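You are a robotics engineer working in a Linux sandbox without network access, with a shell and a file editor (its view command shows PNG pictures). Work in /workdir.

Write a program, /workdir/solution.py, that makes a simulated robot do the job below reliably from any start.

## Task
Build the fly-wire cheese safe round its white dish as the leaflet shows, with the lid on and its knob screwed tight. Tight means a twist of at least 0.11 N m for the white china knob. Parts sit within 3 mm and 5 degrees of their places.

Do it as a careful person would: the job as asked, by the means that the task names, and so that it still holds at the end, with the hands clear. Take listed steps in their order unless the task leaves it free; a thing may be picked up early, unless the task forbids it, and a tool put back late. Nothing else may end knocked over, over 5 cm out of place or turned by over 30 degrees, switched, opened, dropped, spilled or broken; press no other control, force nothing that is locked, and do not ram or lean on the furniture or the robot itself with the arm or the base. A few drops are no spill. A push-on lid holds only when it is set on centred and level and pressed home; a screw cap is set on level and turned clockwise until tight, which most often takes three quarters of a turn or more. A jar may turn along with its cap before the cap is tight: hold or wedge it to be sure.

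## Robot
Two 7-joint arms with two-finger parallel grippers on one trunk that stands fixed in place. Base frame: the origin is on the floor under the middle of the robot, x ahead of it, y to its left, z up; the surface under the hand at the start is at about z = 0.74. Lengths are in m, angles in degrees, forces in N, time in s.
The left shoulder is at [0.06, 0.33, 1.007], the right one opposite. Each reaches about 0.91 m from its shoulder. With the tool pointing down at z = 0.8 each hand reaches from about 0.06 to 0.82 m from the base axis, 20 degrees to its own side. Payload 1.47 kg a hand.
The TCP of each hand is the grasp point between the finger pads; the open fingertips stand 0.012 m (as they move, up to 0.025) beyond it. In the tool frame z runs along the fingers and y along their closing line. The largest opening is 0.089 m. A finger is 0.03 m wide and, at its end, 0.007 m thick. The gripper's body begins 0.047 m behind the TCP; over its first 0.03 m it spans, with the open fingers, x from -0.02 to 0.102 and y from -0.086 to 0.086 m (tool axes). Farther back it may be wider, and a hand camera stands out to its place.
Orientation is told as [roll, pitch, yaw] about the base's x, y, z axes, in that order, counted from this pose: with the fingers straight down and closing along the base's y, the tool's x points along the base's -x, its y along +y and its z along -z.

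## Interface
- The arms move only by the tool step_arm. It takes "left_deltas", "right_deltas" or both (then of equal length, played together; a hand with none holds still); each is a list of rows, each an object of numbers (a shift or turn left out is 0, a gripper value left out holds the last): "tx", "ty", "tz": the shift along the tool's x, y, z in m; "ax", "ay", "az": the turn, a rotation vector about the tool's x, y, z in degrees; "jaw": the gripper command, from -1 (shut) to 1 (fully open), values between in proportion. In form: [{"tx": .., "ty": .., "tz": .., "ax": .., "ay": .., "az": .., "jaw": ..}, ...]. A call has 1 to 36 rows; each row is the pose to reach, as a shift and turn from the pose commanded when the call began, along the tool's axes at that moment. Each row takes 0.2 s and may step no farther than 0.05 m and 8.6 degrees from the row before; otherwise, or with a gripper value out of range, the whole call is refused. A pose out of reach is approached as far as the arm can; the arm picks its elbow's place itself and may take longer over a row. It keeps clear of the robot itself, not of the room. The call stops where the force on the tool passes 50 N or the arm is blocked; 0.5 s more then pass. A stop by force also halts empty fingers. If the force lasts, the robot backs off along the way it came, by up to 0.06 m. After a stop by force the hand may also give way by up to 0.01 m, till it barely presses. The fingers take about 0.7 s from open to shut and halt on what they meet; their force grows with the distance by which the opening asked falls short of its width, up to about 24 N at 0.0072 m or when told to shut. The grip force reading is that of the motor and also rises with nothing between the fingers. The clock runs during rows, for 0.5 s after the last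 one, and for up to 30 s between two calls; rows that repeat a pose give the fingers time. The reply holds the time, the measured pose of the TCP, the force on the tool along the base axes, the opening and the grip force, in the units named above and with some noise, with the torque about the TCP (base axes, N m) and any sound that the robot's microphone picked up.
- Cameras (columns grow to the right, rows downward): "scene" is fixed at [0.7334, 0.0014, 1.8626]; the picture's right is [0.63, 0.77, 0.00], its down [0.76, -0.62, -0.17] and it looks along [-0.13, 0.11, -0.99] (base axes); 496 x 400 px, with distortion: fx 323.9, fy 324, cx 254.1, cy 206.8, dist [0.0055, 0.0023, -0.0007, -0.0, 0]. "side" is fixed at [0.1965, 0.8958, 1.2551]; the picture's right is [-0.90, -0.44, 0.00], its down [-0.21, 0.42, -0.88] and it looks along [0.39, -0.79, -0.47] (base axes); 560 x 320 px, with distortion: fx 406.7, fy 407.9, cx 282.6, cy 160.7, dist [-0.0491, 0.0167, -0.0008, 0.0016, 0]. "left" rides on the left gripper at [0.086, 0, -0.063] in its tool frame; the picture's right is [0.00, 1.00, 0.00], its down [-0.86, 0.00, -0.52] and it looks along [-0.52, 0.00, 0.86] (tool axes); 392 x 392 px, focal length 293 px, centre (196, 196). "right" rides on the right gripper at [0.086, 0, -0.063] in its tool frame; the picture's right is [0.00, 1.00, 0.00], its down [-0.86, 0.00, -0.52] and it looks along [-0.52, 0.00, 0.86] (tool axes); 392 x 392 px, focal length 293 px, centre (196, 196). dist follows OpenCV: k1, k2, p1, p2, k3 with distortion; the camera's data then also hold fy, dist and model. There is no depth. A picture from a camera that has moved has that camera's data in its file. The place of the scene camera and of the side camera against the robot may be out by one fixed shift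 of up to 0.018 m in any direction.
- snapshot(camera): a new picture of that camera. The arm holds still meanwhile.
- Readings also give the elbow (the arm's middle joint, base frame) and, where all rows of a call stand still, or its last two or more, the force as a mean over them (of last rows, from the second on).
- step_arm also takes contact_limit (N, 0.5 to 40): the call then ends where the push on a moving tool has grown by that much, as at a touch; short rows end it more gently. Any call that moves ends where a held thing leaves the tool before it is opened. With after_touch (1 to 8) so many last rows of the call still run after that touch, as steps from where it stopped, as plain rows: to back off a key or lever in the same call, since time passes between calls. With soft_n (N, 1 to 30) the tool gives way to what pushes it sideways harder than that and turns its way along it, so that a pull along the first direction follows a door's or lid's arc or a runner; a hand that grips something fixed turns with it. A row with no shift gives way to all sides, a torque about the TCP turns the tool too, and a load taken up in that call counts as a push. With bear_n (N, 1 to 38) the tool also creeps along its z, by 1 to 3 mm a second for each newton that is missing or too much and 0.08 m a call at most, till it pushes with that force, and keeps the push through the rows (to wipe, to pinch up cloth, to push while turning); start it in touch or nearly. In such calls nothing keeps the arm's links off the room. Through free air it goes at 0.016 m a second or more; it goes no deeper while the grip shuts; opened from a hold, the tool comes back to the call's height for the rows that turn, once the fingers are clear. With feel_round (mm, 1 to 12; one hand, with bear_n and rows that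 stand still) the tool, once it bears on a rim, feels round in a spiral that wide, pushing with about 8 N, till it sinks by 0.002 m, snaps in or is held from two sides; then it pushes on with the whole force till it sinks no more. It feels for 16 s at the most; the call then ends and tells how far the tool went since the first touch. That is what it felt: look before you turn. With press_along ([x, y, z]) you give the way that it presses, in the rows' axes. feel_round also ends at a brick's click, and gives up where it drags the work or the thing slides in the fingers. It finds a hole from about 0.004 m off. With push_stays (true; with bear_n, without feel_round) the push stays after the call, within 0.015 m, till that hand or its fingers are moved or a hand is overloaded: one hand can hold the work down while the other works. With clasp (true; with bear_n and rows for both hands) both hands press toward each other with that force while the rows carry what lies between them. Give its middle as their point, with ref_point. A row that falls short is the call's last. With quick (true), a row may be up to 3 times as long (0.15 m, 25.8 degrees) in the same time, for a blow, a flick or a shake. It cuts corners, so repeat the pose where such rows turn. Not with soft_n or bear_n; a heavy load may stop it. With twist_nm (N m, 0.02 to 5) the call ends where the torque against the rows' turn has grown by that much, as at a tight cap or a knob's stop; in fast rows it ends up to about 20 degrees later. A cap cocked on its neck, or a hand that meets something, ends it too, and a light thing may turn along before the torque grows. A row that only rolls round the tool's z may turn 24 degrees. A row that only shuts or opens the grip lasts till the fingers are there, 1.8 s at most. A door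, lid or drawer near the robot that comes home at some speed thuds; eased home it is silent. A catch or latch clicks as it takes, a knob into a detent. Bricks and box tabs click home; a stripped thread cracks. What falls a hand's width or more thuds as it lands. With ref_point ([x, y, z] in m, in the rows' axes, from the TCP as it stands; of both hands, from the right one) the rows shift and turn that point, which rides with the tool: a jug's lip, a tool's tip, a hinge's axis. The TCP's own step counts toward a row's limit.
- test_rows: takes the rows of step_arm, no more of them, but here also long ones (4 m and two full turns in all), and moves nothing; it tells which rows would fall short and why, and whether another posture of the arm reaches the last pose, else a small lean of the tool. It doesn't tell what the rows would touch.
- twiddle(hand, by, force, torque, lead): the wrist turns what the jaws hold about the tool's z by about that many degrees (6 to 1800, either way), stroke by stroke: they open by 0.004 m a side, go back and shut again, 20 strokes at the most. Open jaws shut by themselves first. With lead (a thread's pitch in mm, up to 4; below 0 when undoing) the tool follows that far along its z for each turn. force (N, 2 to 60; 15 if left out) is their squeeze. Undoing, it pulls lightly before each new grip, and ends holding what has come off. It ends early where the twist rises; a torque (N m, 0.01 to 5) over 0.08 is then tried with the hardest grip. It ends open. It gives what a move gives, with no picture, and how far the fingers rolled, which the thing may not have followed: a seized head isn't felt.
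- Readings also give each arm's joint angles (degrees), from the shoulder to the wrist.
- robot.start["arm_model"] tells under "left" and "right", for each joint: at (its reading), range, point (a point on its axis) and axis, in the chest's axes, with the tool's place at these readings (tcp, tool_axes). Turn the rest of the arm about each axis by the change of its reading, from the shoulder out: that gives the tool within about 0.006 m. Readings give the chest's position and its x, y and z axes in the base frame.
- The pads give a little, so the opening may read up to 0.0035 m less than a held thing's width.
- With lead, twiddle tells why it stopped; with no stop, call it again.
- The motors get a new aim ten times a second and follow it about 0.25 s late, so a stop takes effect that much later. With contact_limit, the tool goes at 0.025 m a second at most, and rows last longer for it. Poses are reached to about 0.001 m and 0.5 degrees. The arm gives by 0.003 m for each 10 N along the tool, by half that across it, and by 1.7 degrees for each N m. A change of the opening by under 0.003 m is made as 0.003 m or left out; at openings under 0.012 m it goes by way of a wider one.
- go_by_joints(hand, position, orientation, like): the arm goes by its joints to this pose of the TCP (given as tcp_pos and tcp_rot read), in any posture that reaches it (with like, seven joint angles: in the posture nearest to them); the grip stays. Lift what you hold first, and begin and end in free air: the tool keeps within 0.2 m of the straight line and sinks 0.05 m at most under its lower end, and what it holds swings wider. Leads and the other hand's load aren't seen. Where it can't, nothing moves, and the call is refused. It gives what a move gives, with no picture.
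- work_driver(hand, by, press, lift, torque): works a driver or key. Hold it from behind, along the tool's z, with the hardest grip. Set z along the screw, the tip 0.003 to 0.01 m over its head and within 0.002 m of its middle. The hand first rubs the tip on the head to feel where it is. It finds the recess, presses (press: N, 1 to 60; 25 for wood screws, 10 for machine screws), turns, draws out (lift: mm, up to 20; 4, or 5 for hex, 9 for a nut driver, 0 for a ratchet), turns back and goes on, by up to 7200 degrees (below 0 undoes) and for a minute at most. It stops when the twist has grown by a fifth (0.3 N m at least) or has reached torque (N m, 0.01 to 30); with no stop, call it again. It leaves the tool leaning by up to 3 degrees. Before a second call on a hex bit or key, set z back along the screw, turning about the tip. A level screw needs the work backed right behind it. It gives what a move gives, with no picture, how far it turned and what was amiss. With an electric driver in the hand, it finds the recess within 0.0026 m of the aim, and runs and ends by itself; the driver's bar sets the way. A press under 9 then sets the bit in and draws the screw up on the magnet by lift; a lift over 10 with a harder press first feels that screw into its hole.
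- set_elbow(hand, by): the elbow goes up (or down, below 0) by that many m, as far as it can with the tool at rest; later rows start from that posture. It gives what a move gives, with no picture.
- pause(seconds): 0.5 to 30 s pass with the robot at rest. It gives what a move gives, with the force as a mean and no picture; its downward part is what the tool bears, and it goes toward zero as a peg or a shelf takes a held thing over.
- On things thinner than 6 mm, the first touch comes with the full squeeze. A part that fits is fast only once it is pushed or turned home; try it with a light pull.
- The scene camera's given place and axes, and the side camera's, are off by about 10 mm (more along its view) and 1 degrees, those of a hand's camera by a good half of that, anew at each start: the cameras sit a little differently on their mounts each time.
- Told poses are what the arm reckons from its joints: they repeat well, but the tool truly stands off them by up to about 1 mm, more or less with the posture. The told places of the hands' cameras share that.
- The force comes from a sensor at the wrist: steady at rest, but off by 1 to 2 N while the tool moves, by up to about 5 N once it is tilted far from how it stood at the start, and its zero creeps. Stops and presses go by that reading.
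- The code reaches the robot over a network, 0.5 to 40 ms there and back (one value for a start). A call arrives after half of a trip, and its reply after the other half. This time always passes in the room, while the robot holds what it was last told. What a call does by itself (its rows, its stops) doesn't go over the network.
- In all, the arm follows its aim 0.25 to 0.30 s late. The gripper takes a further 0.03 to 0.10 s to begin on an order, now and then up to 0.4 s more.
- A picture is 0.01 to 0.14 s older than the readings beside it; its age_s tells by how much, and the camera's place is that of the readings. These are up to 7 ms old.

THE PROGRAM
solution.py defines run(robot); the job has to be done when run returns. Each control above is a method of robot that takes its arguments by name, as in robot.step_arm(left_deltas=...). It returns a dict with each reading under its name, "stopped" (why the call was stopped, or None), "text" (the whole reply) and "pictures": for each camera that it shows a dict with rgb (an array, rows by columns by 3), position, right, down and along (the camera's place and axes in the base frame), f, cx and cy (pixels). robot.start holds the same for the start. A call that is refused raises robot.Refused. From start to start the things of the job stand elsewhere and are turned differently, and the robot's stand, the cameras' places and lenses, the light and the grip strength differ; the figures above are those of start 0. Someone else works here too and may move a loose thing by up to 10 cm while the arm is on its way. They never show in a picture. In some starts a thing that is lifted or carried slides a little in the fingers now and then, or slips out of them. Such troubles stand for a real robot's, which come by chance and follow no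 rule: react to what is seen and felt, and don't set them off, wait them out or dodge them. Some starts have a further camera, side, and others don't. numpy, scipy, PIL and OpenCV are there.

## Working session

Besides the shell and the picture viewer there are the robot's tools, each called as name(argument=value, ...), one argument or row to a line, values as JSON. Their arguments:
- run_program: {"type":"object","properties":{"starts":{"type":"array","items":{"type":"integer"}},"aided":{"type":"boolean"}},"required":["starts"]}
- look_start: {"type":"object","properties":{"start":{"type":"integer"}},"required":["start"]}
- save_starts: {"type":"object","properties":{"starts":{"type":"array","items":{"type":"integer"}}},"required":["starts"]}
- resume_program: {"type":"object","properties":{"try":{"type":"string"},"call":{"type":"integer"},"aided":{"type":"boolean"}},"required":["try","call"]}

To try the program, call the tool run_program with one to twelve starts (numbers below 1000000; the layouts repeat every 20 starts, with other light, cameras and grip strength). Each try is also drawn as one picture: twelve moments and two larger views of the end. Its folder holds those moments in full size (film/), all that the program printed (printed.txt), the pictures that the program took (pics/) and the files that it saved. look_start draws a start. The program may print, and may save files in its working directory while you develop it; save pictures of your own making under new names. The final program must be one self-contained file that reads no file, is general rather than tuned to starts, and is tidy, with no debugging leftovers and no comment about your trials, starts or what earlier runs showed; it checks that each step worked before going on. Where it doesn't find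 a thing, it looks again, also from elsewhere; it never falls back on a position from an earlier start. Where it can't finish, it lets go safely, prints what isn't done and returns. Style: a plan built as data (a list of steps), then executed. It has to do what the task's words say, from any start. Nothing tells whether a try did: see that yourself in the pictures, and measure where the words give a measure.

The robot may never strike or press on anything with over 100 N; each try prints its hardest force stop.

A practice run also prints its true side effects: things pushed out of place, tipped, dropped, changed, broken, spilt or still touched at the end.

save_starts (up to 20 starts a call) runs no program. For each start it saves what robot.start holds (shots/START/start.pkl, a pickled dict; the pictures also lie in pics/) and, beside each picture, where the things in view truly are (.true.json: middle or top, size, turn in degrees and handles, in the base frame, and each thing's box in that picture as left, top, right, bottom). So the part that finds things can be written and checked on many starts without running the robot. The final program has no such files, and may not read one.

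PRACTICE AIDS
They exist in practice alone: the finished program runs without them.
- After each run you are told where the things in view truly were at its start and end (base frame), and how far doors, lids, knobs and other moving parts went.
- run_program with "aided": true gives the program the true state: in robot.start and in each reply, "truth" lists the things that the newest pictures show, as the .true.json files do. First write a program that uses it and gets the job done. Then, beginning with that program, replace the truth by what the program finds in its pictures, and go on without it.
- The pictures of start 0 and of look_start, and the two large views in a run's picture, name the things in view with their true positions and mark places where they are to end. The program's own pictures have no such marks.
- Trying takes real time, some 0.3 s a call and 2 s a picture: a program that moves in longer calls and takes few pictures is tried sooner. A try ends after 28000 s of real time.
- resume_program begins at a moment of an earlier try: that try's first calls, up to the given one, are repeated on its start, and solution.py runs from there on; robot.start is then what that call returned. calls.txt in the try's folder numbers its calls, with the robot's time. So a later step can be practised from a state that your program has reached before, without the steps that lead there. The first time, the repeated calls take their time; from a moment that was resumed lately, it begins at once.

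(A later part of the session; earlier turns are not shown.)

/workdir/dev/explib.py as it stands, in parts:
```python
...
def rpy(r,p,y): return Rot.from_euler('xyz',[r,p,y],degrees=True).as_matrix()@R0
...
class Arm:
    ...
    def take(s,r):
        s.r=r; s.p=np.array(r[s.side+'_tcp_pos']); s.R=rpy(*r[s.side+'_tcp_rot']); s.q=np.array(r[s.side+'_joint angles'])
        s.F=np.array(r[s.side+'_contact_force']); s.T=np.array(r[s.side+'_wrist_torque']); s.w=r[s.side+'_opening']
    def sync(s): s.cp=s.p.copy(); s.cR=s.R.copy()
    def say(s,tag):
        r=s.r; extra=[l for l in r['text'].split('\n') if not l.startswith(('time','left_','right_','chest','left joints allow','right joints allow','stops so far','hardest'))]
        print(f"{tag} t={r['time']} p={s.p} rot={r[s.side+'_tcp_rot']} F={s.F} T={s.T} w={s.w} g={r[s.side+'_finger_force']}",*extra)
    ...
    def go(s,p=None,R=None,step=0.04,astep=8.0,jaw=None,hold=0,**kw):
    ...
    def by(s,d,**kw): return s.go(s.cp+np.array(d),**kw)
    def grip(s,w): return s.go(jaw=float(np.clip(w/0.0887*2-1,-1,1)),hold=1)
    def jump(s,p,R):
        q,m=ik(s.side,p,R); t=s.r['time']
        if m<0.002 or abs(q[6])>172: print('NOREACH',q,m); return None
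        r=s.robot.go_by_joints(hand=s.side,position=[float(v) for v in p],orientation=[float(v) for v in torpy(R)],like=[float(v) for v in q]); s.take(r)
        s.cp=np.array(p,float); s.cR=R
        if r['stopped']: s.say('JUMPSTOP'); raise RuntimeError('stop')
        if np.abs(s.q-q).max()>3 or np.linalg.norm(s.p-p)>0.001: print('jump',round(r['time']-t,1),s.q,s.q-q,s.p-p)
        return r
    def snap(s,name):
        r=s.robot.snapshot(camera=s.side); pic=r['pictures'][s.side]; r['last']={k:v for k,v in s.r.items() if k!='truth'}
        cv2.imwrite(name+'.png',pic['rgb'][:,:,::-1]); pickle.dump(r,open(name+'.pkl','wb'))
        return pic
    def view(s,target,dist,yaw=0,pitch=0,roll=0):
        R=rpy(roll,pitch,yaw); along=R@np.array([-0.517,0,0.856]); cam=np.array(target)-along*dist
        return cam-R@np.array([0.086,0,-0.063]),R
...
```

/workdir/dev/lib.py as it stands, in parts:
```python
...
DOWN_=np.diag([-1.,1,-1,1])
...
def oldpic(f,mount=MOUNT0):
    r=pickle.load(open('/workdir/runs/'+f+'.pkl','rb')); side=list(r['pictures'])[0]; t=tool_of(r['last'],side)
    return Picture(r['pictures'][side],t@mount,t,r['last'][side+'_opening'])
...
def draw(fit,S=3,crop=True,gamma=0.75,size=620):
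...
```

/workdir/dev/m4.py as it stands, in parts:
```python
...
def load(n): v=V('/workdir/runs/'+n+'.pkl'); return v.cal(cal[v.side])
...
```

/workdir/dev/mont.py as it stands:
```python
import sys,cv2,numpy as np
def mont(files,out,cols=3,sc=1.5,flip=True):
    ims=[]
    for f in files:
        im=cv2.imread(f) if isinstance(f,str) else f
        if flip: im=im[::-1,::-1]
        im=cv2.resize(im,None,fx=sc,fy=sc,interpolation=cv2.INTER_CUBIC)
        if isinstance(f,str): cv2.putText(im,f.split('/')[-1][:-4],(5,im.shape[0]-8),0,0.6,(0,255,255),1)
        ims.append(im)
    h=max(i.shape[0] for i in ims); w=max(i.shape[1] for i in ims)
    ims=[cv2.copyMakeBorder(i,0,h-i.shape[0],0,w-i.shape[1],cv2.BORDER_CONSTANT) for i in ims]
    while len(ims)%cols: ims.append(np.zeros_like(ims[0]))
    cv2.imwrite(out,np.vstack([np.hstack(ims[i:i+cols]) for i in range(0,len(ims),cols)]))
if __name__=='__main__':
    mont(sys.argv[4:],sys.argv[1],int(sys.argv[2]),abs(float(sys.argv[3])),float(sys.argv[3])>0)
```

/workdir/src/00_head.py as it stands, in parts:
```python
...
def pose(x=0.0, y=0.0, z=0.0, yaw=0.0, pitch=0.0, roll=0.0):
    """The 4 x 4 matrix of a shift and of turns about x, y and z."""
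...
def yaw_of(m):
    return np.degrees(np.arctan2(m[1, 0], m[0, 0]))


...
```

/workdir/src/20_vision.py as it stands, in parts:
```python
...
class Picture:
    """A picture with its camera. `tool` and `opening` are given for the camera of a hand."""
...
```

View /workdir/pics/a.png

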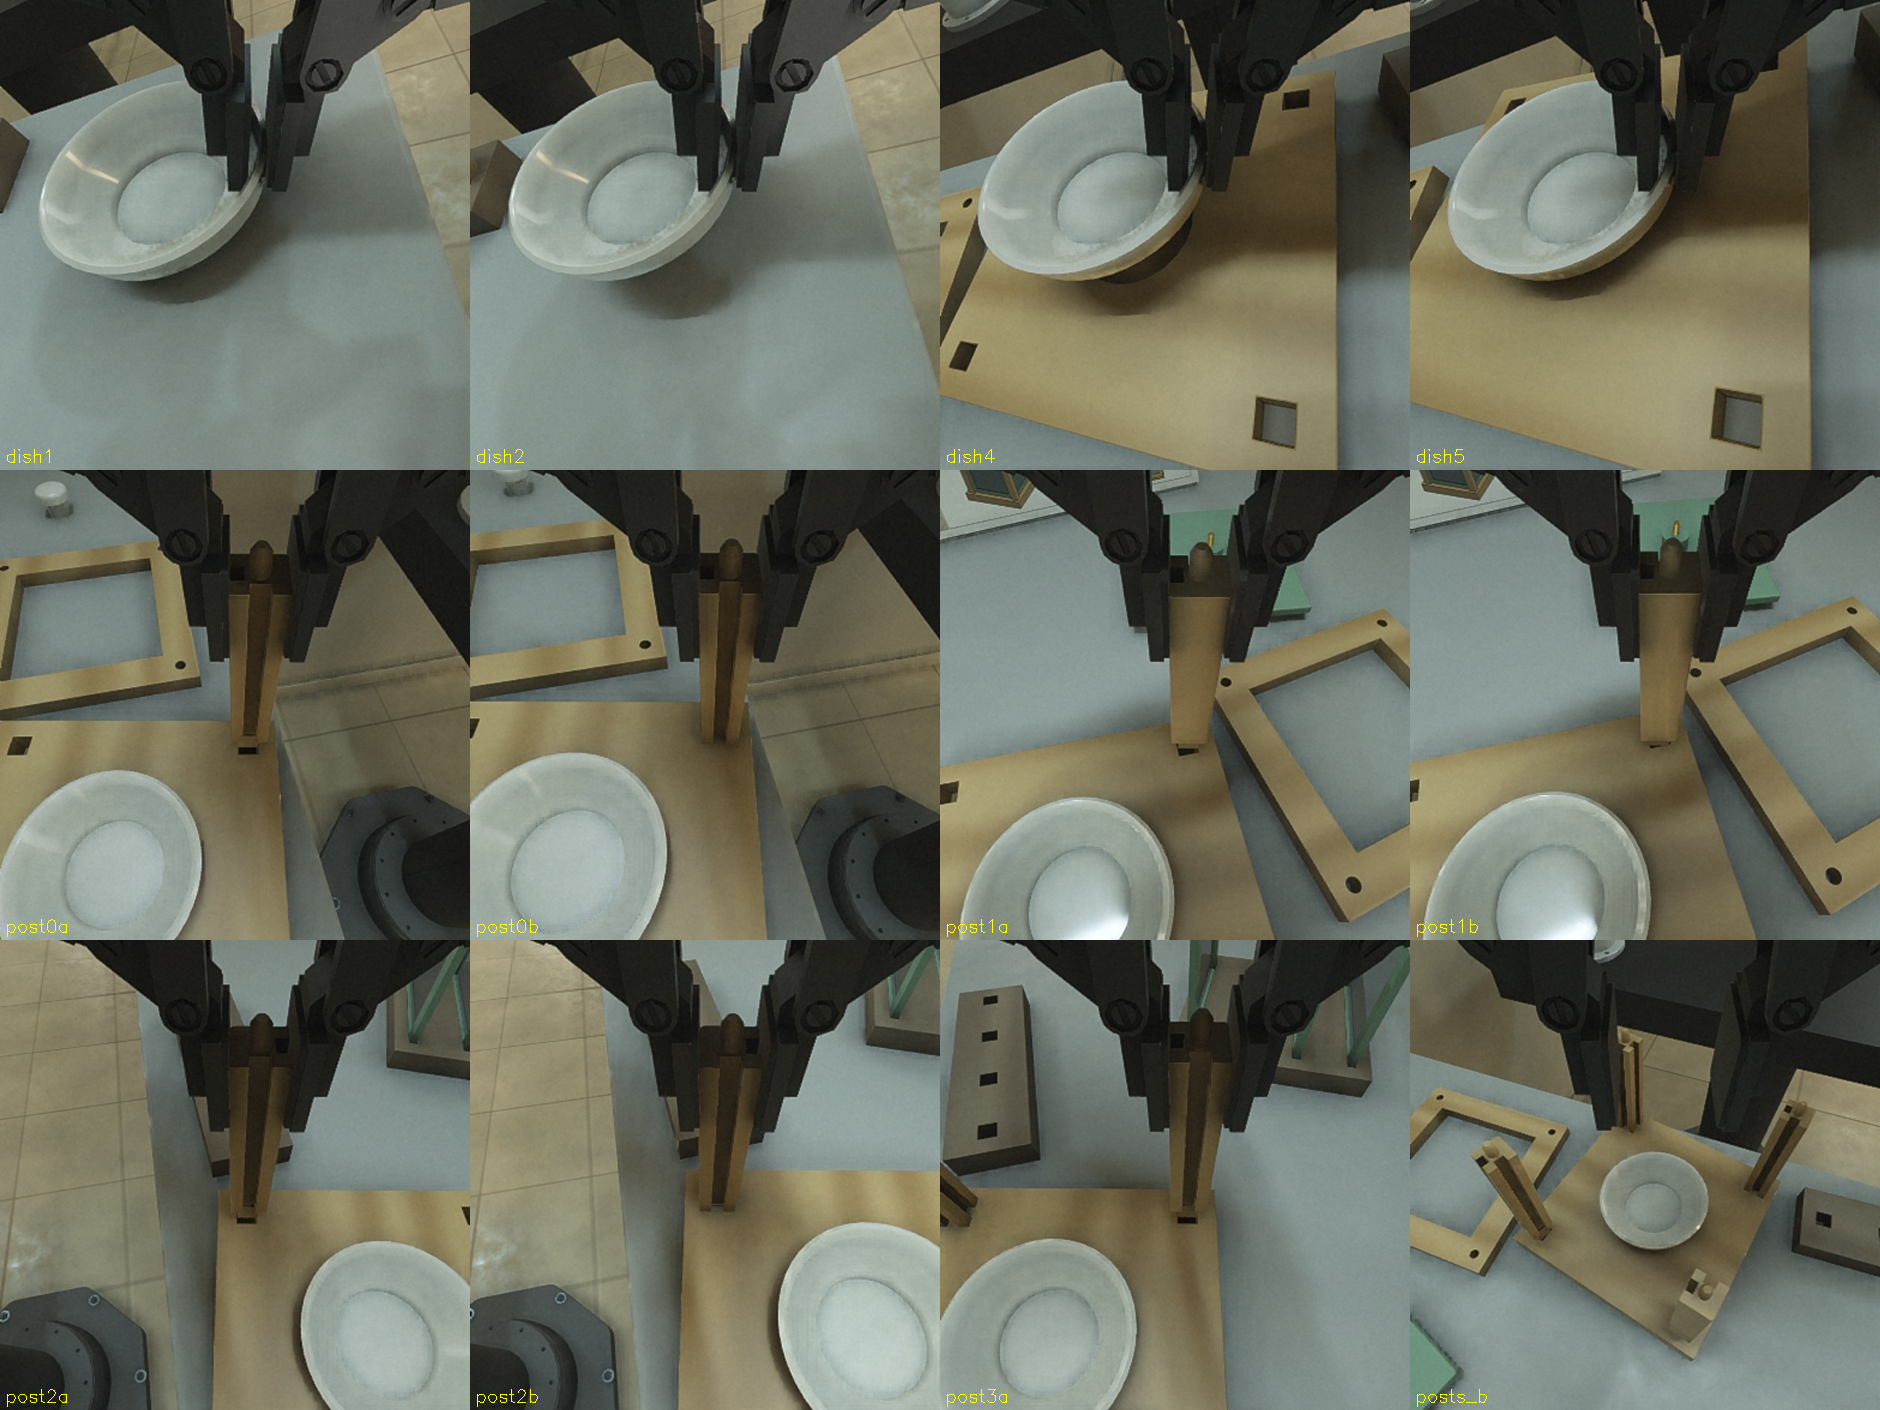

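```bash
cd /workdir; python3 - <<'E'
import pickle,numpy as np
M=pickle.load(open('dev/mount3.pkl','rb'))
open('dev/m3.txt','w').write('MOUNT={'+','.join(f'"{k}":np.array({np.round(v,6).tolist()})' for k,v in M.items())+'}\n')
E
cat > dev/expC.py <<'E'
def ang(a): return np.array([np.cos(np.radians(a)),np.sin(np.radians(a)),0])
B=np.array([0.49867,-0.05625,0]); BY=-101.97
def T(A):
    t=np.eye(4); t[:3,:3]=A.R; t[:3,3]=A.p; return t
def pic(A,name):
    A.take(A.robot.pause(seconds=0.5)); return Picture(A.snap(name),T(A)@MOUNT[A.side],T(A),A.w)
def lookat(A,c,name,d=0.25,yaw=None,pitch=-10):
    P,M=A.view(c,d,yaw=yaw,pitch=pitch); assert A.jump(P,M); return pic(A,name)
def fit(ps,shape,p0,d=[.003,.003,.0005,2,1e-3,1e-3]):
    f=Fit(lambda x:[(p,p.camera,SHAPES[shape],p0@pose(*x)) for p in ps],d); P=p0@pose(*f.x)
    print('  fit',shape,P[:3,3],round(yaw_of(P),2),f.x[4:],round(f.support,2),f.count); return P
def feel(A,n=8,mm=3):
    A.take(A.robot.step_arm(**{A.side+'_deltas':[{}]*8},bear_n=n,feel_round=mm)); A.sync(); A.say('feel')
def run(robot):
    L=Arm(robot,'left'); R=Arm(robot,'right')
    R.jump([0.3,-0.33,1.0],rpy(0,0,-90))
    c=np.array([0.5019,0.3919,0]); L.grip(0.022)
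    M=rpy(0,0,180); M=Rot.from_rotvec([-20,0,0],degrees=True).as_matrix()@M
    z=M[:,2]; tip=np.array([0,0.0415,0.757]); p=c+tip-z*0.0253
    L.jump(p-z*0.08,M); L.go(p,step=0.02); L.grip(0)
    L.go(p+[0,0,0.2]); q=p-c+B+[0,0,0.016]
    L.go(q+[0,0,0.19]); L.go(q+[0,0,0.02]); L.go(q-[0,0,0.004],step=0.002,contact_limit=3); L.say('dish down')
    L.grip(0.022); L.go(L.cp-z*0.06); L.by([0,0,0.12])
    posts=[(0.4563,0.0916,-177.5),(0.4538,0.1457,-87.2),(0.4514,0.1998,2.7),(0.4488,0.2538,-87.2)]
    L.grip(0.035)
    def pick(a,ga):
        best=None
        for j in range(-4,5):
            y0=a+90*j; y1=ga+90*j
            for w in(-360,0,360):
                if 10<y0<320 and -10<y1+w<290:
                    cst=abs(y0-170)+abs(y1+w-140)
                    if best is None or cst<best[0]: best=(cst,y0,y1+w)
        return best[1:]
    for i,((x,y,a),k) in enumerate(zip(posts,(2,1,3,0))):
        ga=BY+90*k; h=B+ang(ga+225)*0.072*2**.5
        y0,y1=pick(a,ga); p=np.array([x,y,0]); M0=rpy(0,0,y0); M1=rpy(0,0,y1); print('post',i,y0,y1,h)
        L.jump(p+[0,0,0.95],M0); L.go(p+[0,0,0.866],step=0.02); L.grip(0)
        L.by([0,0,0.02],step=0.005); L.by([0,0,0.14]); assert L.jump(h+[0,0,1.03 if i else 0.97],M1); L.go(h+[0,0,0.889],step=0.03); pic(L,f'post{i}a')
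        L.go(L.cp-[0,0,0.026],step=0.002,contact_limit=3); L.say('post in')
        if L.p[2]>0.869: feel(L)
        L.grip(0.035); L.say('open'); L.by([0,0,0.07],step=0.02)
    base=pose(*B[:2],TABLE,BY)
    ps=[lookat(L,B+[0,0,0.82],f'posts_a',yaw=180,d=0.26),lookat(L,B+[0,0,0.82],f'posts_b',yaw=220,d=0.26,pitch=0)]
    fit(ps,'base',base)
    for k in range(4): print((base@pose(0,0,0,90*k)@pose(-.072,-.072))[:2,3]); fit(ps,'post',base@pose(0,0,0,90*k)@pose(-.072,-.072,.022),[.001,.001,.001,2,1,1])
    # drag panel rack
    L.grip(0.025); p=np.array([.6489,.2216,0]); M=rpy(0,0,66)
    L.jump(p+[0,0,0.93],M); L.go(p+[0,0,0.85],step=0.02); L.grip(0); L.by([-0.04,0.008,0],step=0.004); L.by([0.004,0,0]); L.grip(0.025); L.by([0,0,0.08])
    pans=[pose(x-0.034,y+0.007,.746,-114) for x,y in((.649,.222),(.691,.203),(.733,.185),(.775,.166))]
    for i,(P,k) in enumerate(zip(pans,(1,2,3,0))):
        ps=[lookat(L,P[:3,3]+[0,0,0.1],f'pan{i}v',yaw=200,d=0.18,pitch=-5)]
        P=fit(ps,'panel',P,[.006,.006,.0005,3,1e-3,1e-3])
        G=base@pose(0,0,0,90*k)@pose(0,-0.072,0.022)
        y0=yaw_of(P)%180; y0+=180*(y0<10); y1=(yaw_of(G)-20)%180+20
        p=P[:3,3]*[1,1,0]; h=G[:3,3]*[1,1,0]; M0=rpy(0,0,y0); M1=rpy(0,0,y1); print('panel',i,y0,y1,h)
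        assert L.jump(p+[0,0,0.89],M0); L.go(p+[0,0,0.852],step=0.02); L.grip(0); L.say('grip'); pic(L,f'pan{i}g')
        L.by([0,0,0.02],step=0.005); L.go(np.array([.58,.2,1.01]) if i else L.cp+[0,0,0.13]); assert L.jump(h+[0,0,0.995],M1); L.go(h+[0,0,0.978],step=0.01); pic(L,f'pan{i}a')
        L.go(L.cp-[0,0,0.02],step=0.002,contact_limit=3); L.say('panel in')
        if L.p[2]>0.966: feel(L,8,3)
        pic(L,f'pan{i}b')
        L.go(L.cp*[1,1,0]+[0,0,0.865],step=0.004,contact_limit=5); L.say('panel down'); pic(L,f'pan{i}c')
        L.grip(0.025); L.say('open'); L.by([0,0,0.07],step=0.02)
    ps=[lookat(L,B+[0,0,0.84],f'pans_a',yaw=180,d=0.24),lookat(L,B+[0,0,0.84],f'pans_b',yaw=220,d=0.24,pitch=0)]
    fit(ps,'base',base)
    for k in range(4): print((base@pose(0,0,0,90*k)@pose(-.072,-.072))[:2,3]); fit(ps,'post',base@pose(0,0,0,90*k)@pose(-.072,-.072,.022),[.001,.001,.001,2,1,1])
    L.jump([0.3,0.33,1.0],rpy(0,0,90))
E
cat src/*.py dev/explib.py dev/m3.txt dev/expC.py > solution.py
```

```text
(no output)
```

run_program(
  starts=[3],
  aided=true,
)

```text
start 3: the program crashed; ended at 238 s after 146 calls; force stops 0; side effects: none; picture: runs/009_start3/film.png
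truly, at the start (base frame, m): oak safe base middle [0.499, -0.056, 0.751], turned -102.0 degrees; grooved corner post middle [0.449, 0.254, 0.811], turned -87.0 degrees; fly-wire panel middle [0.649, 0.222, 0.798], turned -114.0 degrees; grooved corner post middle [0.451, 0.2, 0.811], turned 3.0 degrees; fly-wire panel middle [0.691, 0.203, 0.798], turned -114.0 degrees; grooved corner post middle [0.454, 0.146, 0.811], turned -87.0 degrees; fly-wire panel middle [0.733, 0.185, 0.798], turned -114.0 degrees; grooved corner post middle [0.457, 0.092, 0.811], turned -177.0 degrees; fly-wire panel middle [0.775, 0.166, 0.798], turned -114.0 degrees; white cheese dish middle [0.502, 0.393, 0.754], turned -31.0 degrees; square top frame middle [0.52, -0.262, 0.747], turned -90.0 degrees; green safe lid middle [0.723, -0.242, 0.759], turned 163.0 degrees; white china knob middle [0.553, -0.441, 0.754], turned -10.0 degrees; post rack middle [0.453, 0.173, 0.751], turned -87.0 degrees; panel rack middle [0.712, 0.194, 0.75], turned -114.0 degrees
truly, at the end (base frame, m): oak safe base middle [0.501, -0.06, 0.751], turned -104.0 degrees; grooved corner post middle [0.446, 0.027, 0.812], turned -104.0 degrees; fly-wire panel middle [0.492, -0.132, 0.891], turned -17.0 degrees; grooved corner post middle [0.59, -0.008, 0.812], turned 166.0 degrees; fly-wire panel middle [0.541, -0.066, 0.787], turned -67.0 degrees; grooved corner post middle [0.412, -0.112, 0.812], turned -14.0 degrees; fly-wire panel middle [0.524, 0.012, 0.888], turned -16.0 degrees; grooved corner post middle [0.556, -0.149, 0.812], turned 76.0 degrees; fly-wire panel middle [0.74, 0.174, 0.798], turned -114.0 degrees; white cheese dish middle [0.5, -0.059, 0.77], turned -34.0 degrees; square top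 frame middle [0.52, -0.262, 0.747], turned -90.0 degrees; green safe lid middle [0.723, -0.242, 0.759], turned 163.0 degrees; white china knob middle [0.553, -0.441, 0.754], turned -10.0 degrees; post rack middle [0.453, 0.173, 0.751], turned -87.0 degrees; panel rack middle [0.677, 0.202, 0.75], turned -114.0 degrees
986 0.1925 0.8517] rot=[0.1, 0.0, 66.1] F=[-0.3 -0.1  0.2] T=[ 0.03  0.08 -0.04] w=0.0056 g=26.3
jump 3.1 [31.8 15.1  3.5 93.2 -1.6 71.7 24.5] [-3.0471 -0.0432  3.5     0.0187 -1.6     0.0245  1.6229] [0.0009 0.0023 0.    ]
STOP/short t=219.9 p=[0.5133 0.0148 0.9729] rot=[0.0, 0.0, 168.0] F=[0.4 0.6 0.4] T=[0.12 0.05 0.03] w=0.0056 g=26.7 stopped in row 5 (left hand): the force on the tool changed by as much as was asked; the commanded pose now lies on the row's line, as far along as the tool got
panel in t=219.9 p=[0.5133 0.0148 0.9729] rot=[0.0, 0.0, 168.0] F=[0.4 0.6 0.4] T=[0.12 0.05 0.03] w=0.0056 g=26.7 stopped in row 5 (left hand): the force on the tool changed by as much as was asked; the commanded pose now lies on the row's line, as far along as the tool got
feel t=232.3 p=[0.5161 0.0128 0.9635] rot=[-0.1, -1.1, 163.9] F=[ 1.  -0.4  0.5] T=[ 0.03 -0.06 -0.01] w=0.0056 g=26.6 the left tool went since the first touch: [0.0018, -0.0012, -0.0088] stopped in row 8 (left hand): it sank and bears again, or is held from two sides; the commanded pose is now the measured one
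STOP/short t=234.4 p=[0.5175 0.0125 0.9629] rot=[-0.1, -1.1, 163.9] F=[ 0.7 -0.5  0.5] T=[ 0.06 -0.03 -0.01] w=0.0056 g=26.3 stopped in row 3 (left hand): the force on the tool changed by as much as was asked; the commanded pose now lies on the row's line, as far along as the tool got
panel down t=234.4 p=[0.5175 0.0125 0.9629] rot=[-0.1, -1.1, 163.9] F=[ 0.7 -0.5  0.5] T=[ 0.06 -0.03 -0.01] w=0.0056 g=26.3 stopped in row 3 (left hand): the force on the tool changed by as much as was asked; the commanded pose now lies on the row's line, as far along as the tool got
open t=236.5 p=[0.5166 0.0124 0.9632] rot=[-0.1, -1.1, 163.9] F=[-0.1 -0.1  0.3] T=[ 0.01 -0.01  0.  ] w=0.0248 g=0.1
NOREACH [11.3894 64.2762  0.     23.1104  2.6207 96.8775 31.6064] -0.029673846820708172
Traceback (most recent call last):
  File "solution.py", line 525, in run
    ps=[lookat(L,P[:3,3]+[0,0,0.1],f'pan{i}v',yaw=200,d=0.18,pitch=-5)]
        ~~~~~~^^^^^^^^^^^^^^^^^^^^^^^^^^^^^^^^^^^^^^^^^^^^^^^^^^^^^^^^
  File "solution.py", line 481, in lookat
    P,M=A.view(c,d,yaw=yaw,pitch=pitch); assert A.jump(P,M); return pic(A,name)
                                                ~~~~~~^^^^^
AssertionError
```

```bash
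cd /workdir; cat > dev/pr.sh <<'E'
#!/bin/bash
d=$(ls -d /workdir/runs/${1}* | tail -1)
sed 's/stopped in row \([0-9]*\).*/STOP row \1/' $d/printed.txt | grep -v '^STOP/short' | cut -c1-${2:-260}
E
chmod +x dev/pr.sh; dev/pr.sh 009
```

```text
dish down t=18.6 p=[ 0.4991 -0.0059  0.7958] rot=[20.0, -0.1, 180.0] F=[-0.1 -0.3  0.8] T=[ 0.1  -0.01  0.01] w=0.0072 g=26.6 STOP row 13
post 0 182.5 78.02999999999997 [ 0.5542 -0.1416  0.    ]
jump 1.3 [ 23.8  -0.4   7.2 120.4   0.   59.9  33.3] [-7.2296 -0.0787  7.2     0.2227  0.     -0.244  -0.2296] [0.0002 0.0008 0.    ]
post in t=36.6 p=[ 0.5539 -0.142   0.8803] rot=[-0.2, -0.1, 78.3] F=[-0.2 -0.1  0. ] T=[ 0.01 -0.02  0.  ] w=0.02 g=26.5 STOP row 7
feel t=54.7 p=[ 0.5557 -0.1429  0.8649] rot=[0.2, -0.2, 78.3] F=[-3.2  2.4  8.6] T=[0.15 0.28 0.  ] w=0.02 g=27.2 the left tool went since the first touch: [0.0014, -0.0009, -0.001]
open t=56.2 p=[ 0.5556 -0.1428  0.8651] rot=[0.2, -0.2, 78.2] F=[ 0.1 -0.1  0.1] T=[0.01 0.02 0.  ] w=0.0352 g=0.0
post 1 92.8 168.03 [ 0.4133 -0.1118  0.    ]
jump 2.7 [48.5 17.3  3.4 84.6 -0.8 77.8 39.9] [-2.848  -0.283   3.4     0.5015 -0.8    -0.5185  0.522 ] [-0.0005 -0.0006  0.0001]
post in t=74.2 p=[ 0.4137 -0.1124  0.8657] rot=[0.0, 0.0, 168.0] F=[ 0.1 -0.4  0.6] T=[-0.06  0.01  0.01] w=0.02 g=26.9 STOP row 14
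open t=75.3 p=[ 0.4138 -0.1114  0.8657] rot=[0.0, 0.0, 168.0] F=[ 0.1 -0.2  0.1] T=[0.03 0.01 0.  ] w=0.0352 g=0.1
post 2 272.7 78.02999999999997 [ 0.584  -0.0007  0.    ]
post in t=94.6 p=[ 0.5842 -0.0008  0.8663] rot=[0.0, -0.2, 78.0] F=[0.4 0.2 0.4] T=[-0.04  0.02  0.  ] w=0.02 g=26.6 STOP row 14
open t=95.7 p=[ 0.5842 -0.0008  0.8663] rot=[0.0, -0.2, 78.0] F=[0.3 0.1 0.3] T=[-0.02  0.05  0.  ] w=0.0352 g=0.1
post 3 182.8 168.03 [0.4432 0.0291 0.    ]
jump 2.0 [ 33.6   1.4   4.5 104.9  -0.3  73.6  26.4] [-4.5408 -0.2036  4.5     0.2571 -0.3    -0.1535  0.2292] [0.0002 0.0015 0.0001]
post in t=112.4 p=[0.4432 0.0287 0.881 ] rot=[-0.1, 0.1, 168.2] F=[-0.3  0.2  0.7] T=[-0.04  0.07  0.  ] w=0.02 g=26.7 STOP row 7
feel t=115.2 p=[0.4435 0.0288 0.8659] rot=[0.0, 0.1, 168.2] F=[ 0.4 -0.3  0.5] T=[-0.05  0.01  0.  ] w=0.02 g=26.9 the left tool went since the first touch: [-0.0001, 0.0003, -0.015] STOP row 8
open t=116.3 p=[0.4435 0.0289 0.8658] rot=[0.0, 0.1, 168.2] F=[ 0.1 -0.1  0.1] T=[ 0.01  0.02 -0.01] w=0.0352 g=0.0
  fit base [ 0.4989 -0.0567  0.7401] -101.9 [-0. -0.] 0.56 494
[0.4432 0.0291]
  fit post [0.4433 0.029  0.7627] -102.19 [-0.0231  0.2574] 0.94 200
[ 0.4133 -0.1118]
  fit post [ 0.4131 -0.1122  0.7626] -11.92 [-0.1779  0.1213] 0.93 210
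[ 0.5542 -0.1416]
  fit post [ 0.5548 -0.1422  0.763 ] 78.91 [-0.0054 -0.1395] 0.86 262
[ 0.584  -0.0007]
  fit post [ 0.5842 -0.0011  0.7625] 167.51 [0.1136 0.0342] 0.82 214
  fit panel [0.6133 0.227  0.746 ] -114.14 [0. 0.] 0.66 131
panel 0 65.8615758630439 168.03 [ 0.4837 -0.1267  0.    ]
grip t=147.8 p=[0.6133 0.2267 0.852 ] rot=[0.0, 0.1, 65.9] F=[0.4 0.  0.2] T=[ 0.02 -0.01  0.01] w=0.0056 g=26.0
panel in t=160.4 p=[ 0.4839 -0.127   0.9729] rot=[0.2, -0.1, 167.9] F=[ 0.4 -0.1  0.8] T=[0.01 0.08 0.01] w=0.0056 g=26.0 STOP row 6
feel t=164.0 p=[ 0.4872 -0.1274  0.9644] rot=[0.1, -3.4, 168.2] F=[ 1.7 -0.5  1.1] T=[ 0.02 -0.01 -0.02] w=0.0056 g=25.6 the left tool went since the first touch: [0.0027, -0.0009, -0.0078] STOP row 8
panel down t=166.2 p=[ 0.4877 -0.1277  0.9635] rot=[0.2, -3.3, 168.2] F=[ 1.9 -0.5  0. ] T=[-0.01 -0.09 -0.01] w=0.0056 g=25.9 STOP row 3
open t=168.3 p=[ 0.4863 -0.1274  0.9636] rot=[0.2, -3.3, 168.3] F=[ 0.3  0.  -0.1] T=[0.   0.05 0.01] w=0.0248 g=0.0
  fit panel [0.65   0.2048 0.7465] -114.12 [-0.  0.] 0.62 127
panel 1 65.88328252670473 78.02999999999999 [ 0.5691 -0.0712  0.    ]
grip t=177.5 p=[0.6505 0.2052 0.8522] rot=[-0.5, 0.0, 66.1] F=[ 2.  -0.6  0.1] T=[-0.08 -0.14  0.02] w=0.006 g=25.5
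panel in t=188.4 p=[ 0.5688 -0.0708  0.9737] rot=[0.1, -0.2, 77.9] F=[ 0.1 -0.1  0.2] T=[0.03 0.02 0.  ] w=0.0056 g=26.2 STOP row 8
feel t=193.2 p=[ 0.5675 -0.076   0.9563] rot=[-0.3, -7.9, 77.9] F=[ 0.  -1.3  1.8] T=[0.02 0.02 0.  ] w=0.0056 g=25.5 the left tool went since the first touch: [-0.0017, -0.0056, -0.0166] STOP row 8
panel down t=195.6 p=[ 0.5677 -0.0757  0.9515] rot=[-0.2, -7.9, 78.0] F=[ 0.2 -0.9  1.4] T=[ 0.04 -0.04 -0.03] w=0.0056 g=26.0 STOP row 4
open t=198.6 p=[ 0.5675 -0.0764  0.9514] rot=[-0.2, -7.9, 77.9] F=[0.4 0.  0.2] T=[-0.01  0.05  0.01] w=0.0248 g=0.0
jump 2.5 [11.9 50.6 -3.1 46.5  5.  87.3 29.4] [ 1.3271 -0.0082 -3.1     0.1642  2.4565 -0.0663 -0.9604] [-0.0002  0.0003 -0.0001]
  fit panel [0.6987 0.1923 0.7465] -113.84 [-0.  0.] 0.71 131
panel 2 66.15850173904792 168.02999999999997 [0.5136 0.0142 0.    ]
grip t=209.1 p=[0.6986 0.1925 0.8517] rot=[0.1, 0.0, 66.1] F=[-0.3 -0.1  0.2] T=[ 0.03  0.08 -0.04] w=0.0056 g=26.3
jump 3.1 [31.8 15.1  3.5 93.2 -1.6 71.7 24.5] [-3.0471 -0.0432  3.5     0.0187 -1.6     0.0245  1.6229] [0.0009 0.0023 0.    ]
panel in t=219.9 p=[0.5133 0.0148 0.9729] rot=[0.0, 0.0, 168.0] F=[0.4 0.6 0.4] T=[0.12 0.05 0.03] w=0.0056 g=26.7 STOP row 5
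feel t=232.3 p=[0.5161 0.0128 0.9635] rot=[-0.1, -1.1, 163.9] F=[ 1.  -0.4  0.5] T=[ 0.03 -0.06 -0.01] w=0.0056 g=26.6 the left tool went since the first touch: [0.0018, -0.0012, -0.0088] STOP row 8
panel down t=234.4 p=[0.5175 0.0125 0.9629] rot=[-0.1, -1.1, 163.9] F=[ 0.7 -0.5  0.5] T=[ 0.06 -0.03 -0.01] w=0.0056 g=26.3 STOP row 3
open t=236.5 p=[0.5166 0.0124 0.9632] rot=[-0.1, -1.1, 163.9] F=[-0.1 -0.1  0.3] T=[ 0.01 -0.01  0.  ] w=0.0248 g=0.1
NOREACH [11.3894 64.2762  0.     23.1104  2.6207 96.8775 31.6064] -0.029673846820708172
Traceback (most recent call last):
  File "solution.py", line 525, in run
    ps=[lookat(L,P[:3,3]+[0,0,0.1],f'pan{i}v',yaw=200,d=0.18,pitch=-5)]
        ~~~~~~^^^^^^^^^^^^^^^^^^^^^^^^^^^^^^^^^^^^^^^^^^^^^^^^^^^^^^^^
  File "solution.py", line 481, in lookat
    P,M=A.view(c,d,yaw=yaw,pitch=pitch); assert A.jump(P,M); return pic(A,name)
                                                ~~~~~~^^^^^
AssertionError
```

```bash
cd /workdir/runs/009_start3; python3 ../../dev/mont.py ../../pics/a.png 3 1.6 pan0g.png pan0a.png pan0b.png pan1a.png pan2a.png posts_b.png
```

```text
(no output)
```

View /workdir/pics/a.png

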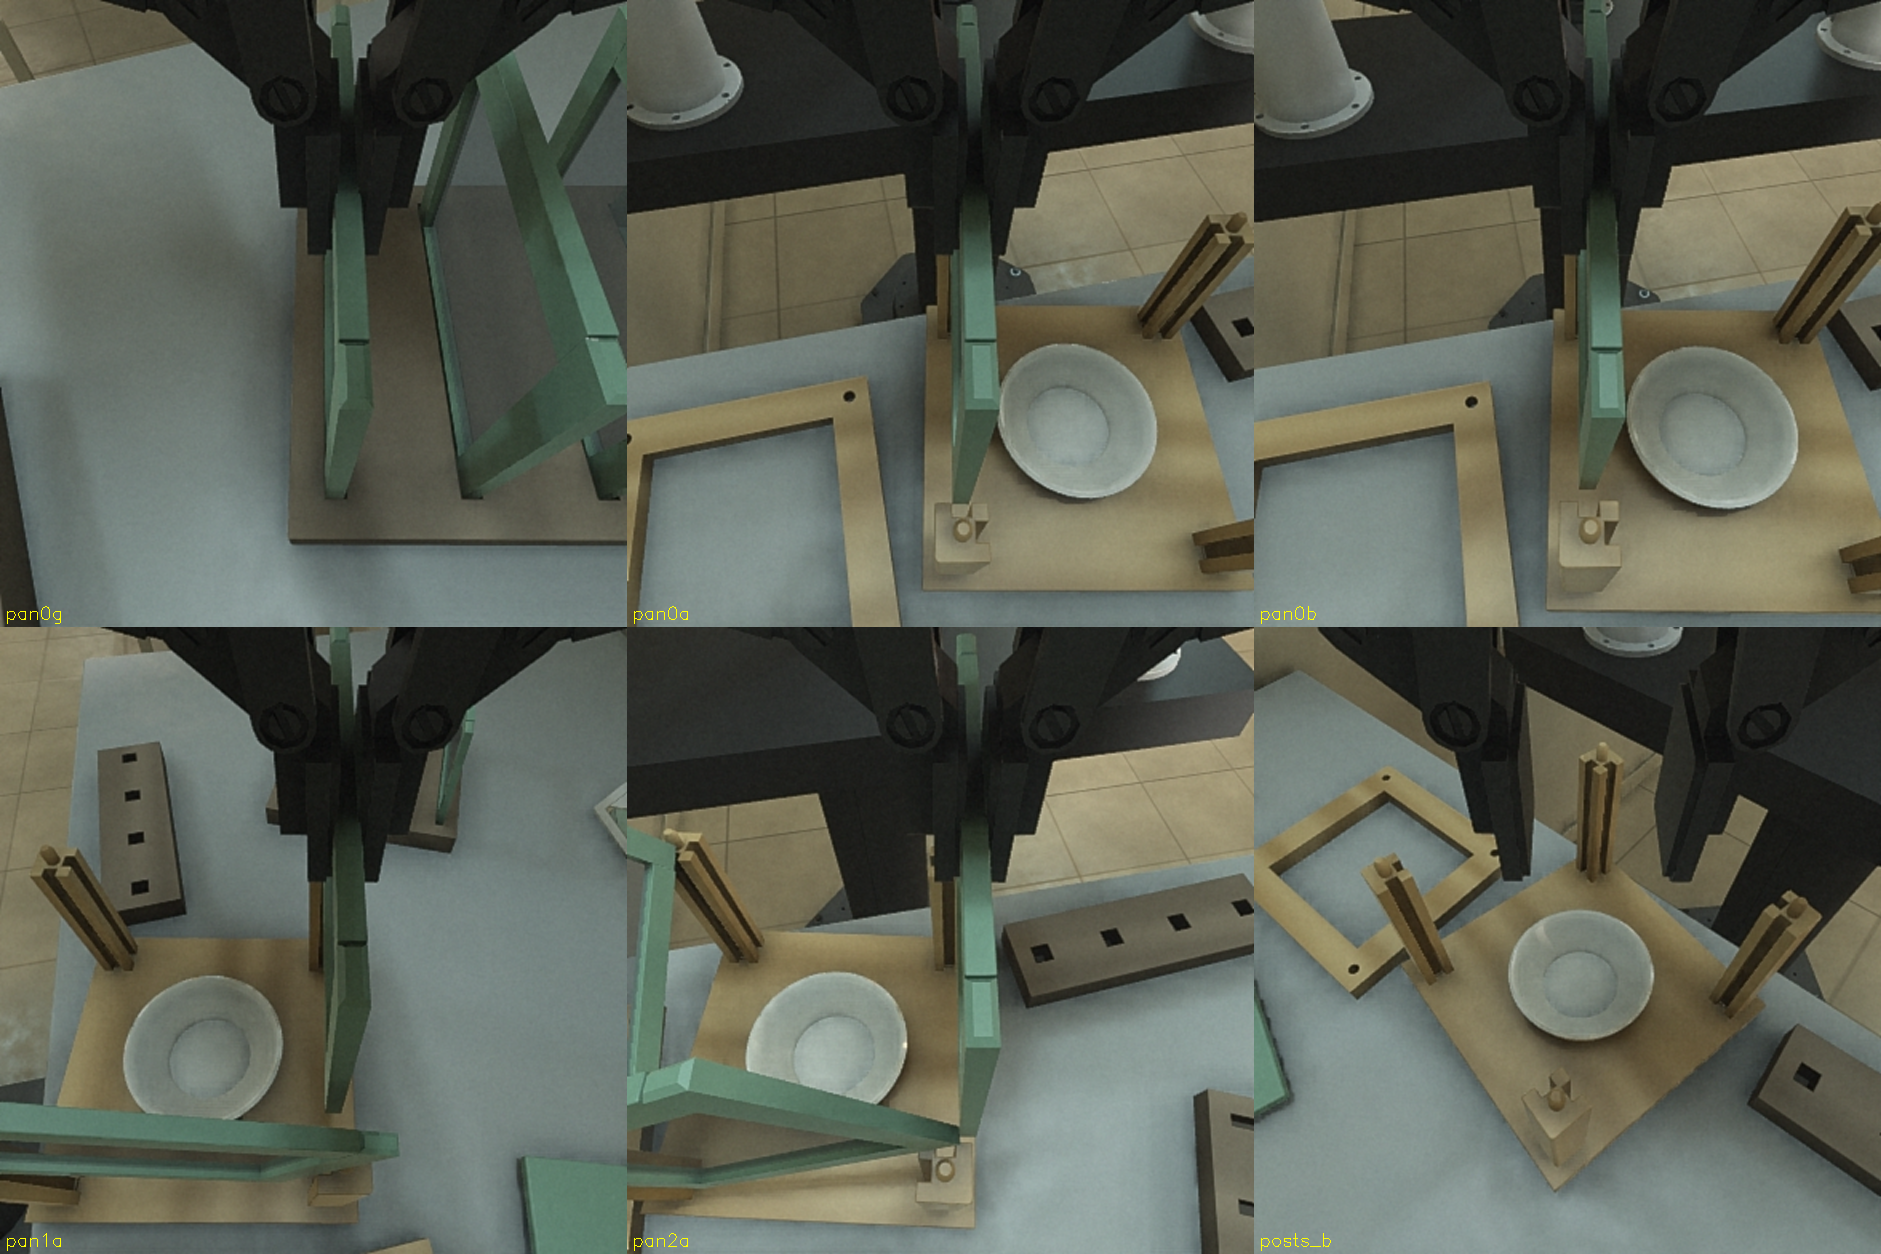

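```bash
cd /workdir/dev; cat >> lib.py <<'E'
def sheet(ims,out='/workdir/pics/a.png',cols=4,H=480):
    rows=[]
    for i in range(0,len(ims),cols):
        r=np.zeros((H,cols*H,3),np.uint8)
        for j,im in enumerate(ims[i:i+cols]):
            s=H/max(im.shape[:2]); im=cv2.resize(im,None,fx=s,fy=s,interpolation=cv2.INTER_AREA)[:H,:H]; r[:im.shape[0],j*H:j*H+im.shape[1]]=im
        rows.append(r)
    cv2.imwrite(out,np.vstack(rows))
E
cat > /tmp/f2.py <<'E'
import sys; sys.path.insert(0,'/workdir/dev')
from lib import *
M=pickle.load(open('/workdir/dev/mount3.pkl','rb'))
ims=[]
H0=pose(0,0,0.106)@DOWN_
for n in('pan0g','pan0a','pan1g','pan1a','pan2g','pan2a'):
    p=oldpic('009_start3/'+n,M['left'])
    f=Fit(lambda x:[(p,p.camera,SHAPES['panel'],p.tool@H0@pose(0,0,.09)@pose(*x)@pose(0,0,-.09))],[.004,.0003,.001,.3,1,.3])
    print(n,f.x*[1e3,1e3,1e3,1,1,1],f.support,f.count,f.error*[1e3,1e3,1e3,1,1,1])
    if 'a' in n[3:]: ims+=draw(f,4,size=900)
for i,P in enumerate([pose(.6133,.227,.746,-114.14),pose(.65,.2048,.7465,-114.12),pose(.6987,.1923,.7465,-113.84)]):
    p=oldpic(f'009_start3/pan{i}v',M['left'])
    f=Fit(lambda x:[(p,p.camera,SHAPES['panel'],P)],[1e-6],search=False); ims+=draw(f,3,crop=False,size=900)
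sheet(ims,cols=3,H=640)
E
python3 /tmp/f2.py
```

```text
pan0g [ 1.0184 -0.0464  1.1761 -0.2689 -0.2577 -0.004 ] 0.8219378 120 [0.2485 0.0858 0.7582 0.0749 0.2984 0.0691]
pan0a [ 0.9401 -0.0089  1.342  -0.2326 -0.2621  0.0672] 0.7416667 120 [0.2444 0.0906 0.7724 0.0732 0.2481 0.0697]
pan1g [ 5.5652 -0.3167 -1.1602 -0.4898  2.4505 -0.6892] 0.7266369 109 [0.3605 0.0794 0.4441 0.0686 0.2507 0.0975]
pan1a [ 6.2384  0.0534  1.1657 -0.2834 -0.1357  0.2227] 0.84513795 120 [0.2999 0.0829 0.7387 0.0694 0.3336 0.0742]
pan2g [-1.1966 -0.0468  1.4448 -0.3658  0.3204 -0.0516] 0.8838853 127 [0.2087 0.0584 0.3094 0.0644 0.188  0.0553]
pan2a [-2.1112  0.0989  2.6983 -0.2291  0.7734 -0.9685] 0.8407732 106 [0.2529 0.0741 0.3651 0.0615 0.2274 0.0992]
```

View /workdir/pics/a.png

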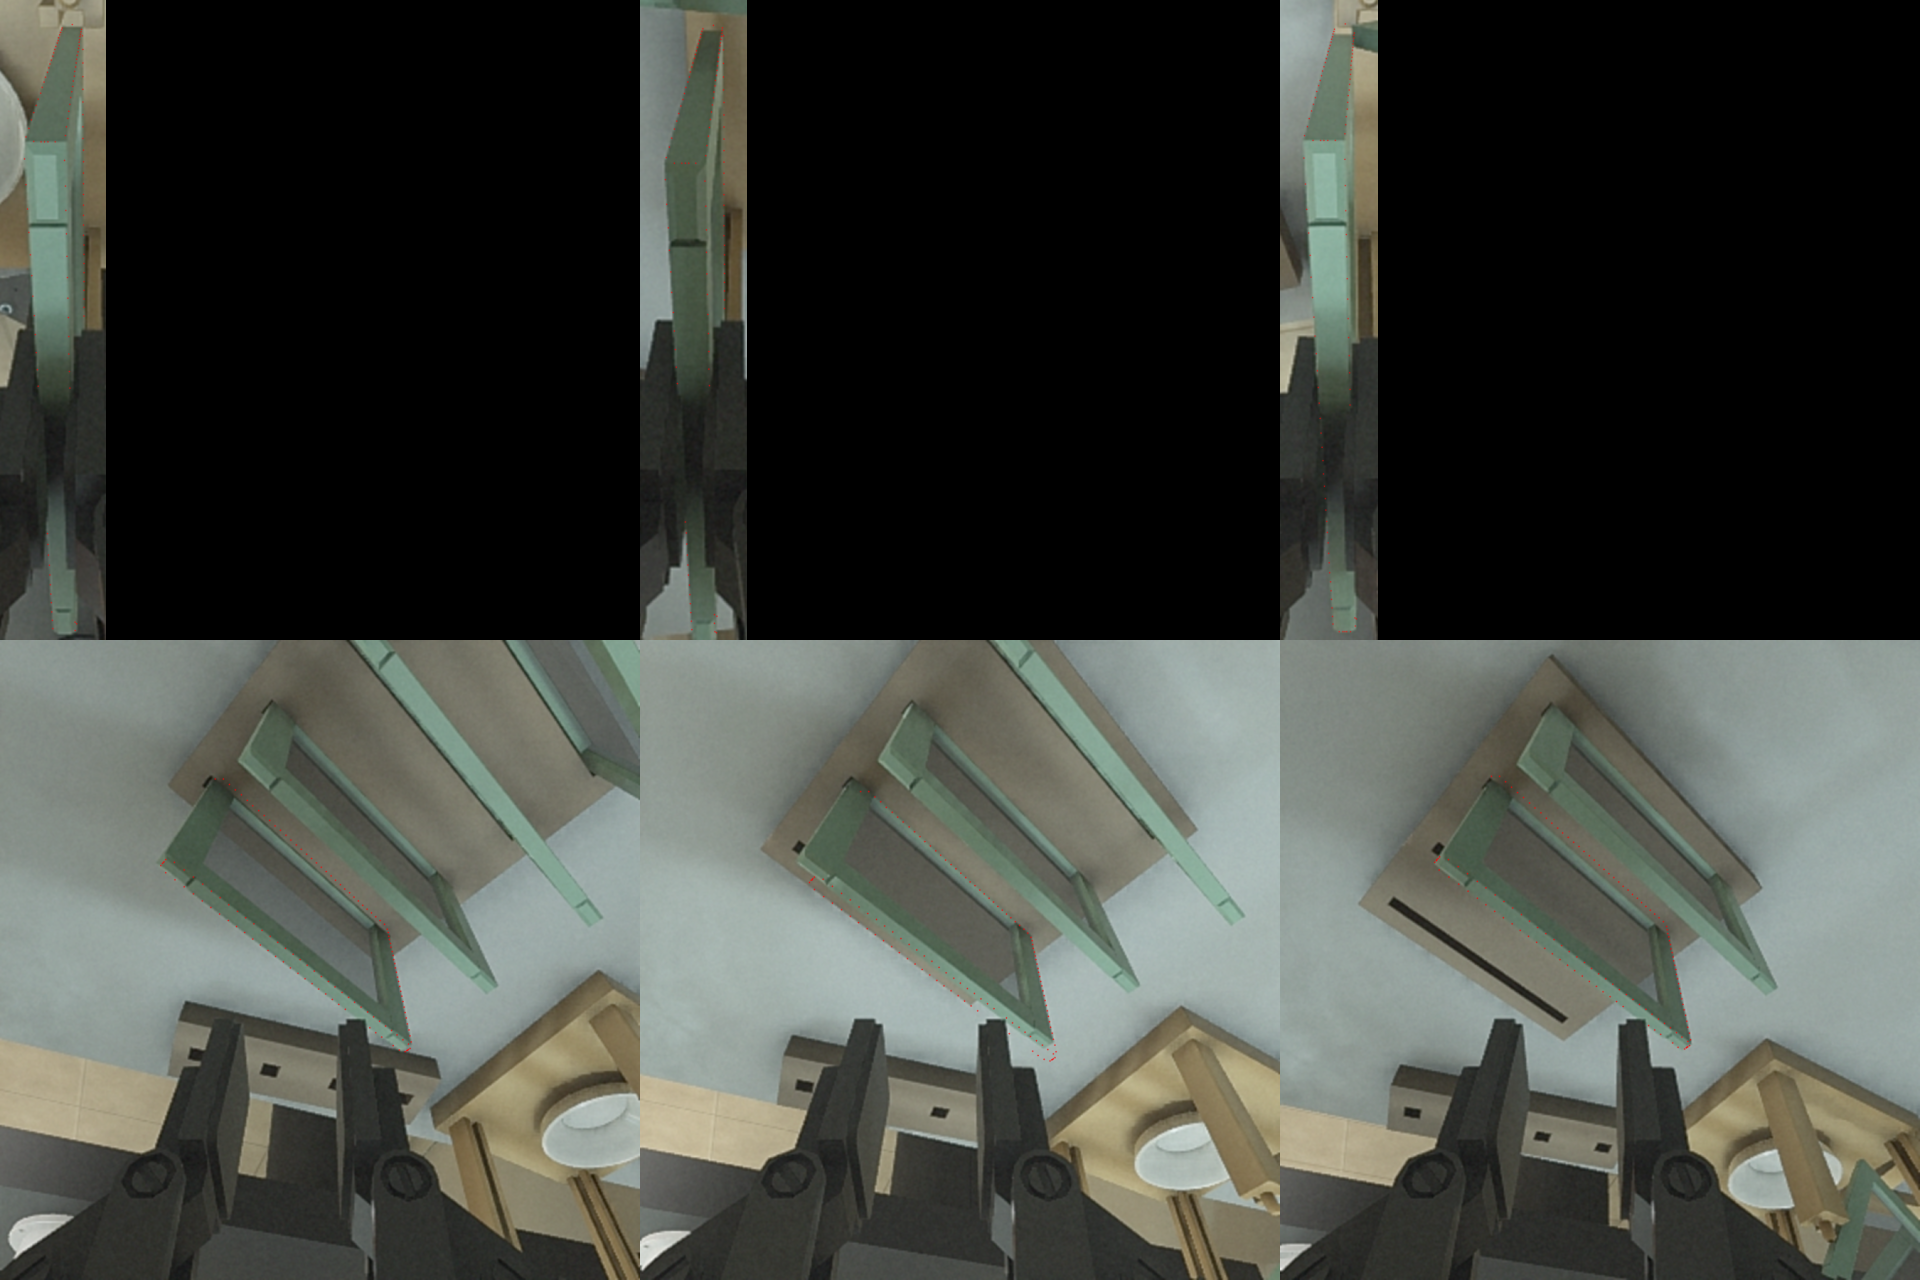

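```bash
cd /workdir; sed -n 70,95p runs/009_start3/calls.txt | cut -c1-200
```

```text
70 125.1 s step_arm
71 129.3 s go_by_joints
72 130.9 s step_arm
73 132.2 s step_arm
74 134.9 s step_arm
75 135.7 s step_arm
76 136.8 s step_arm
77 137.7 s step_arm
78 141.2 s go_by_joints
79 142.2 s pause
80 142.2 s snapshot
81 145.6 s go_by_joints
82 146.5 s step_arm
83 147.8 s step_arm
84 148.8 s pause
85 148.8 s snapshot
86 150.4 s step_arm
87 152.5 s step_arm
88 156.7 s go_by_joints
89 157.7 s step_arm
90 158.7 s pause
91 158.7 s snapshot
92 160.4 s step_arm
93 164.0 s step_arm
94 165.0 s pause
95 165.0 s snapshot
```

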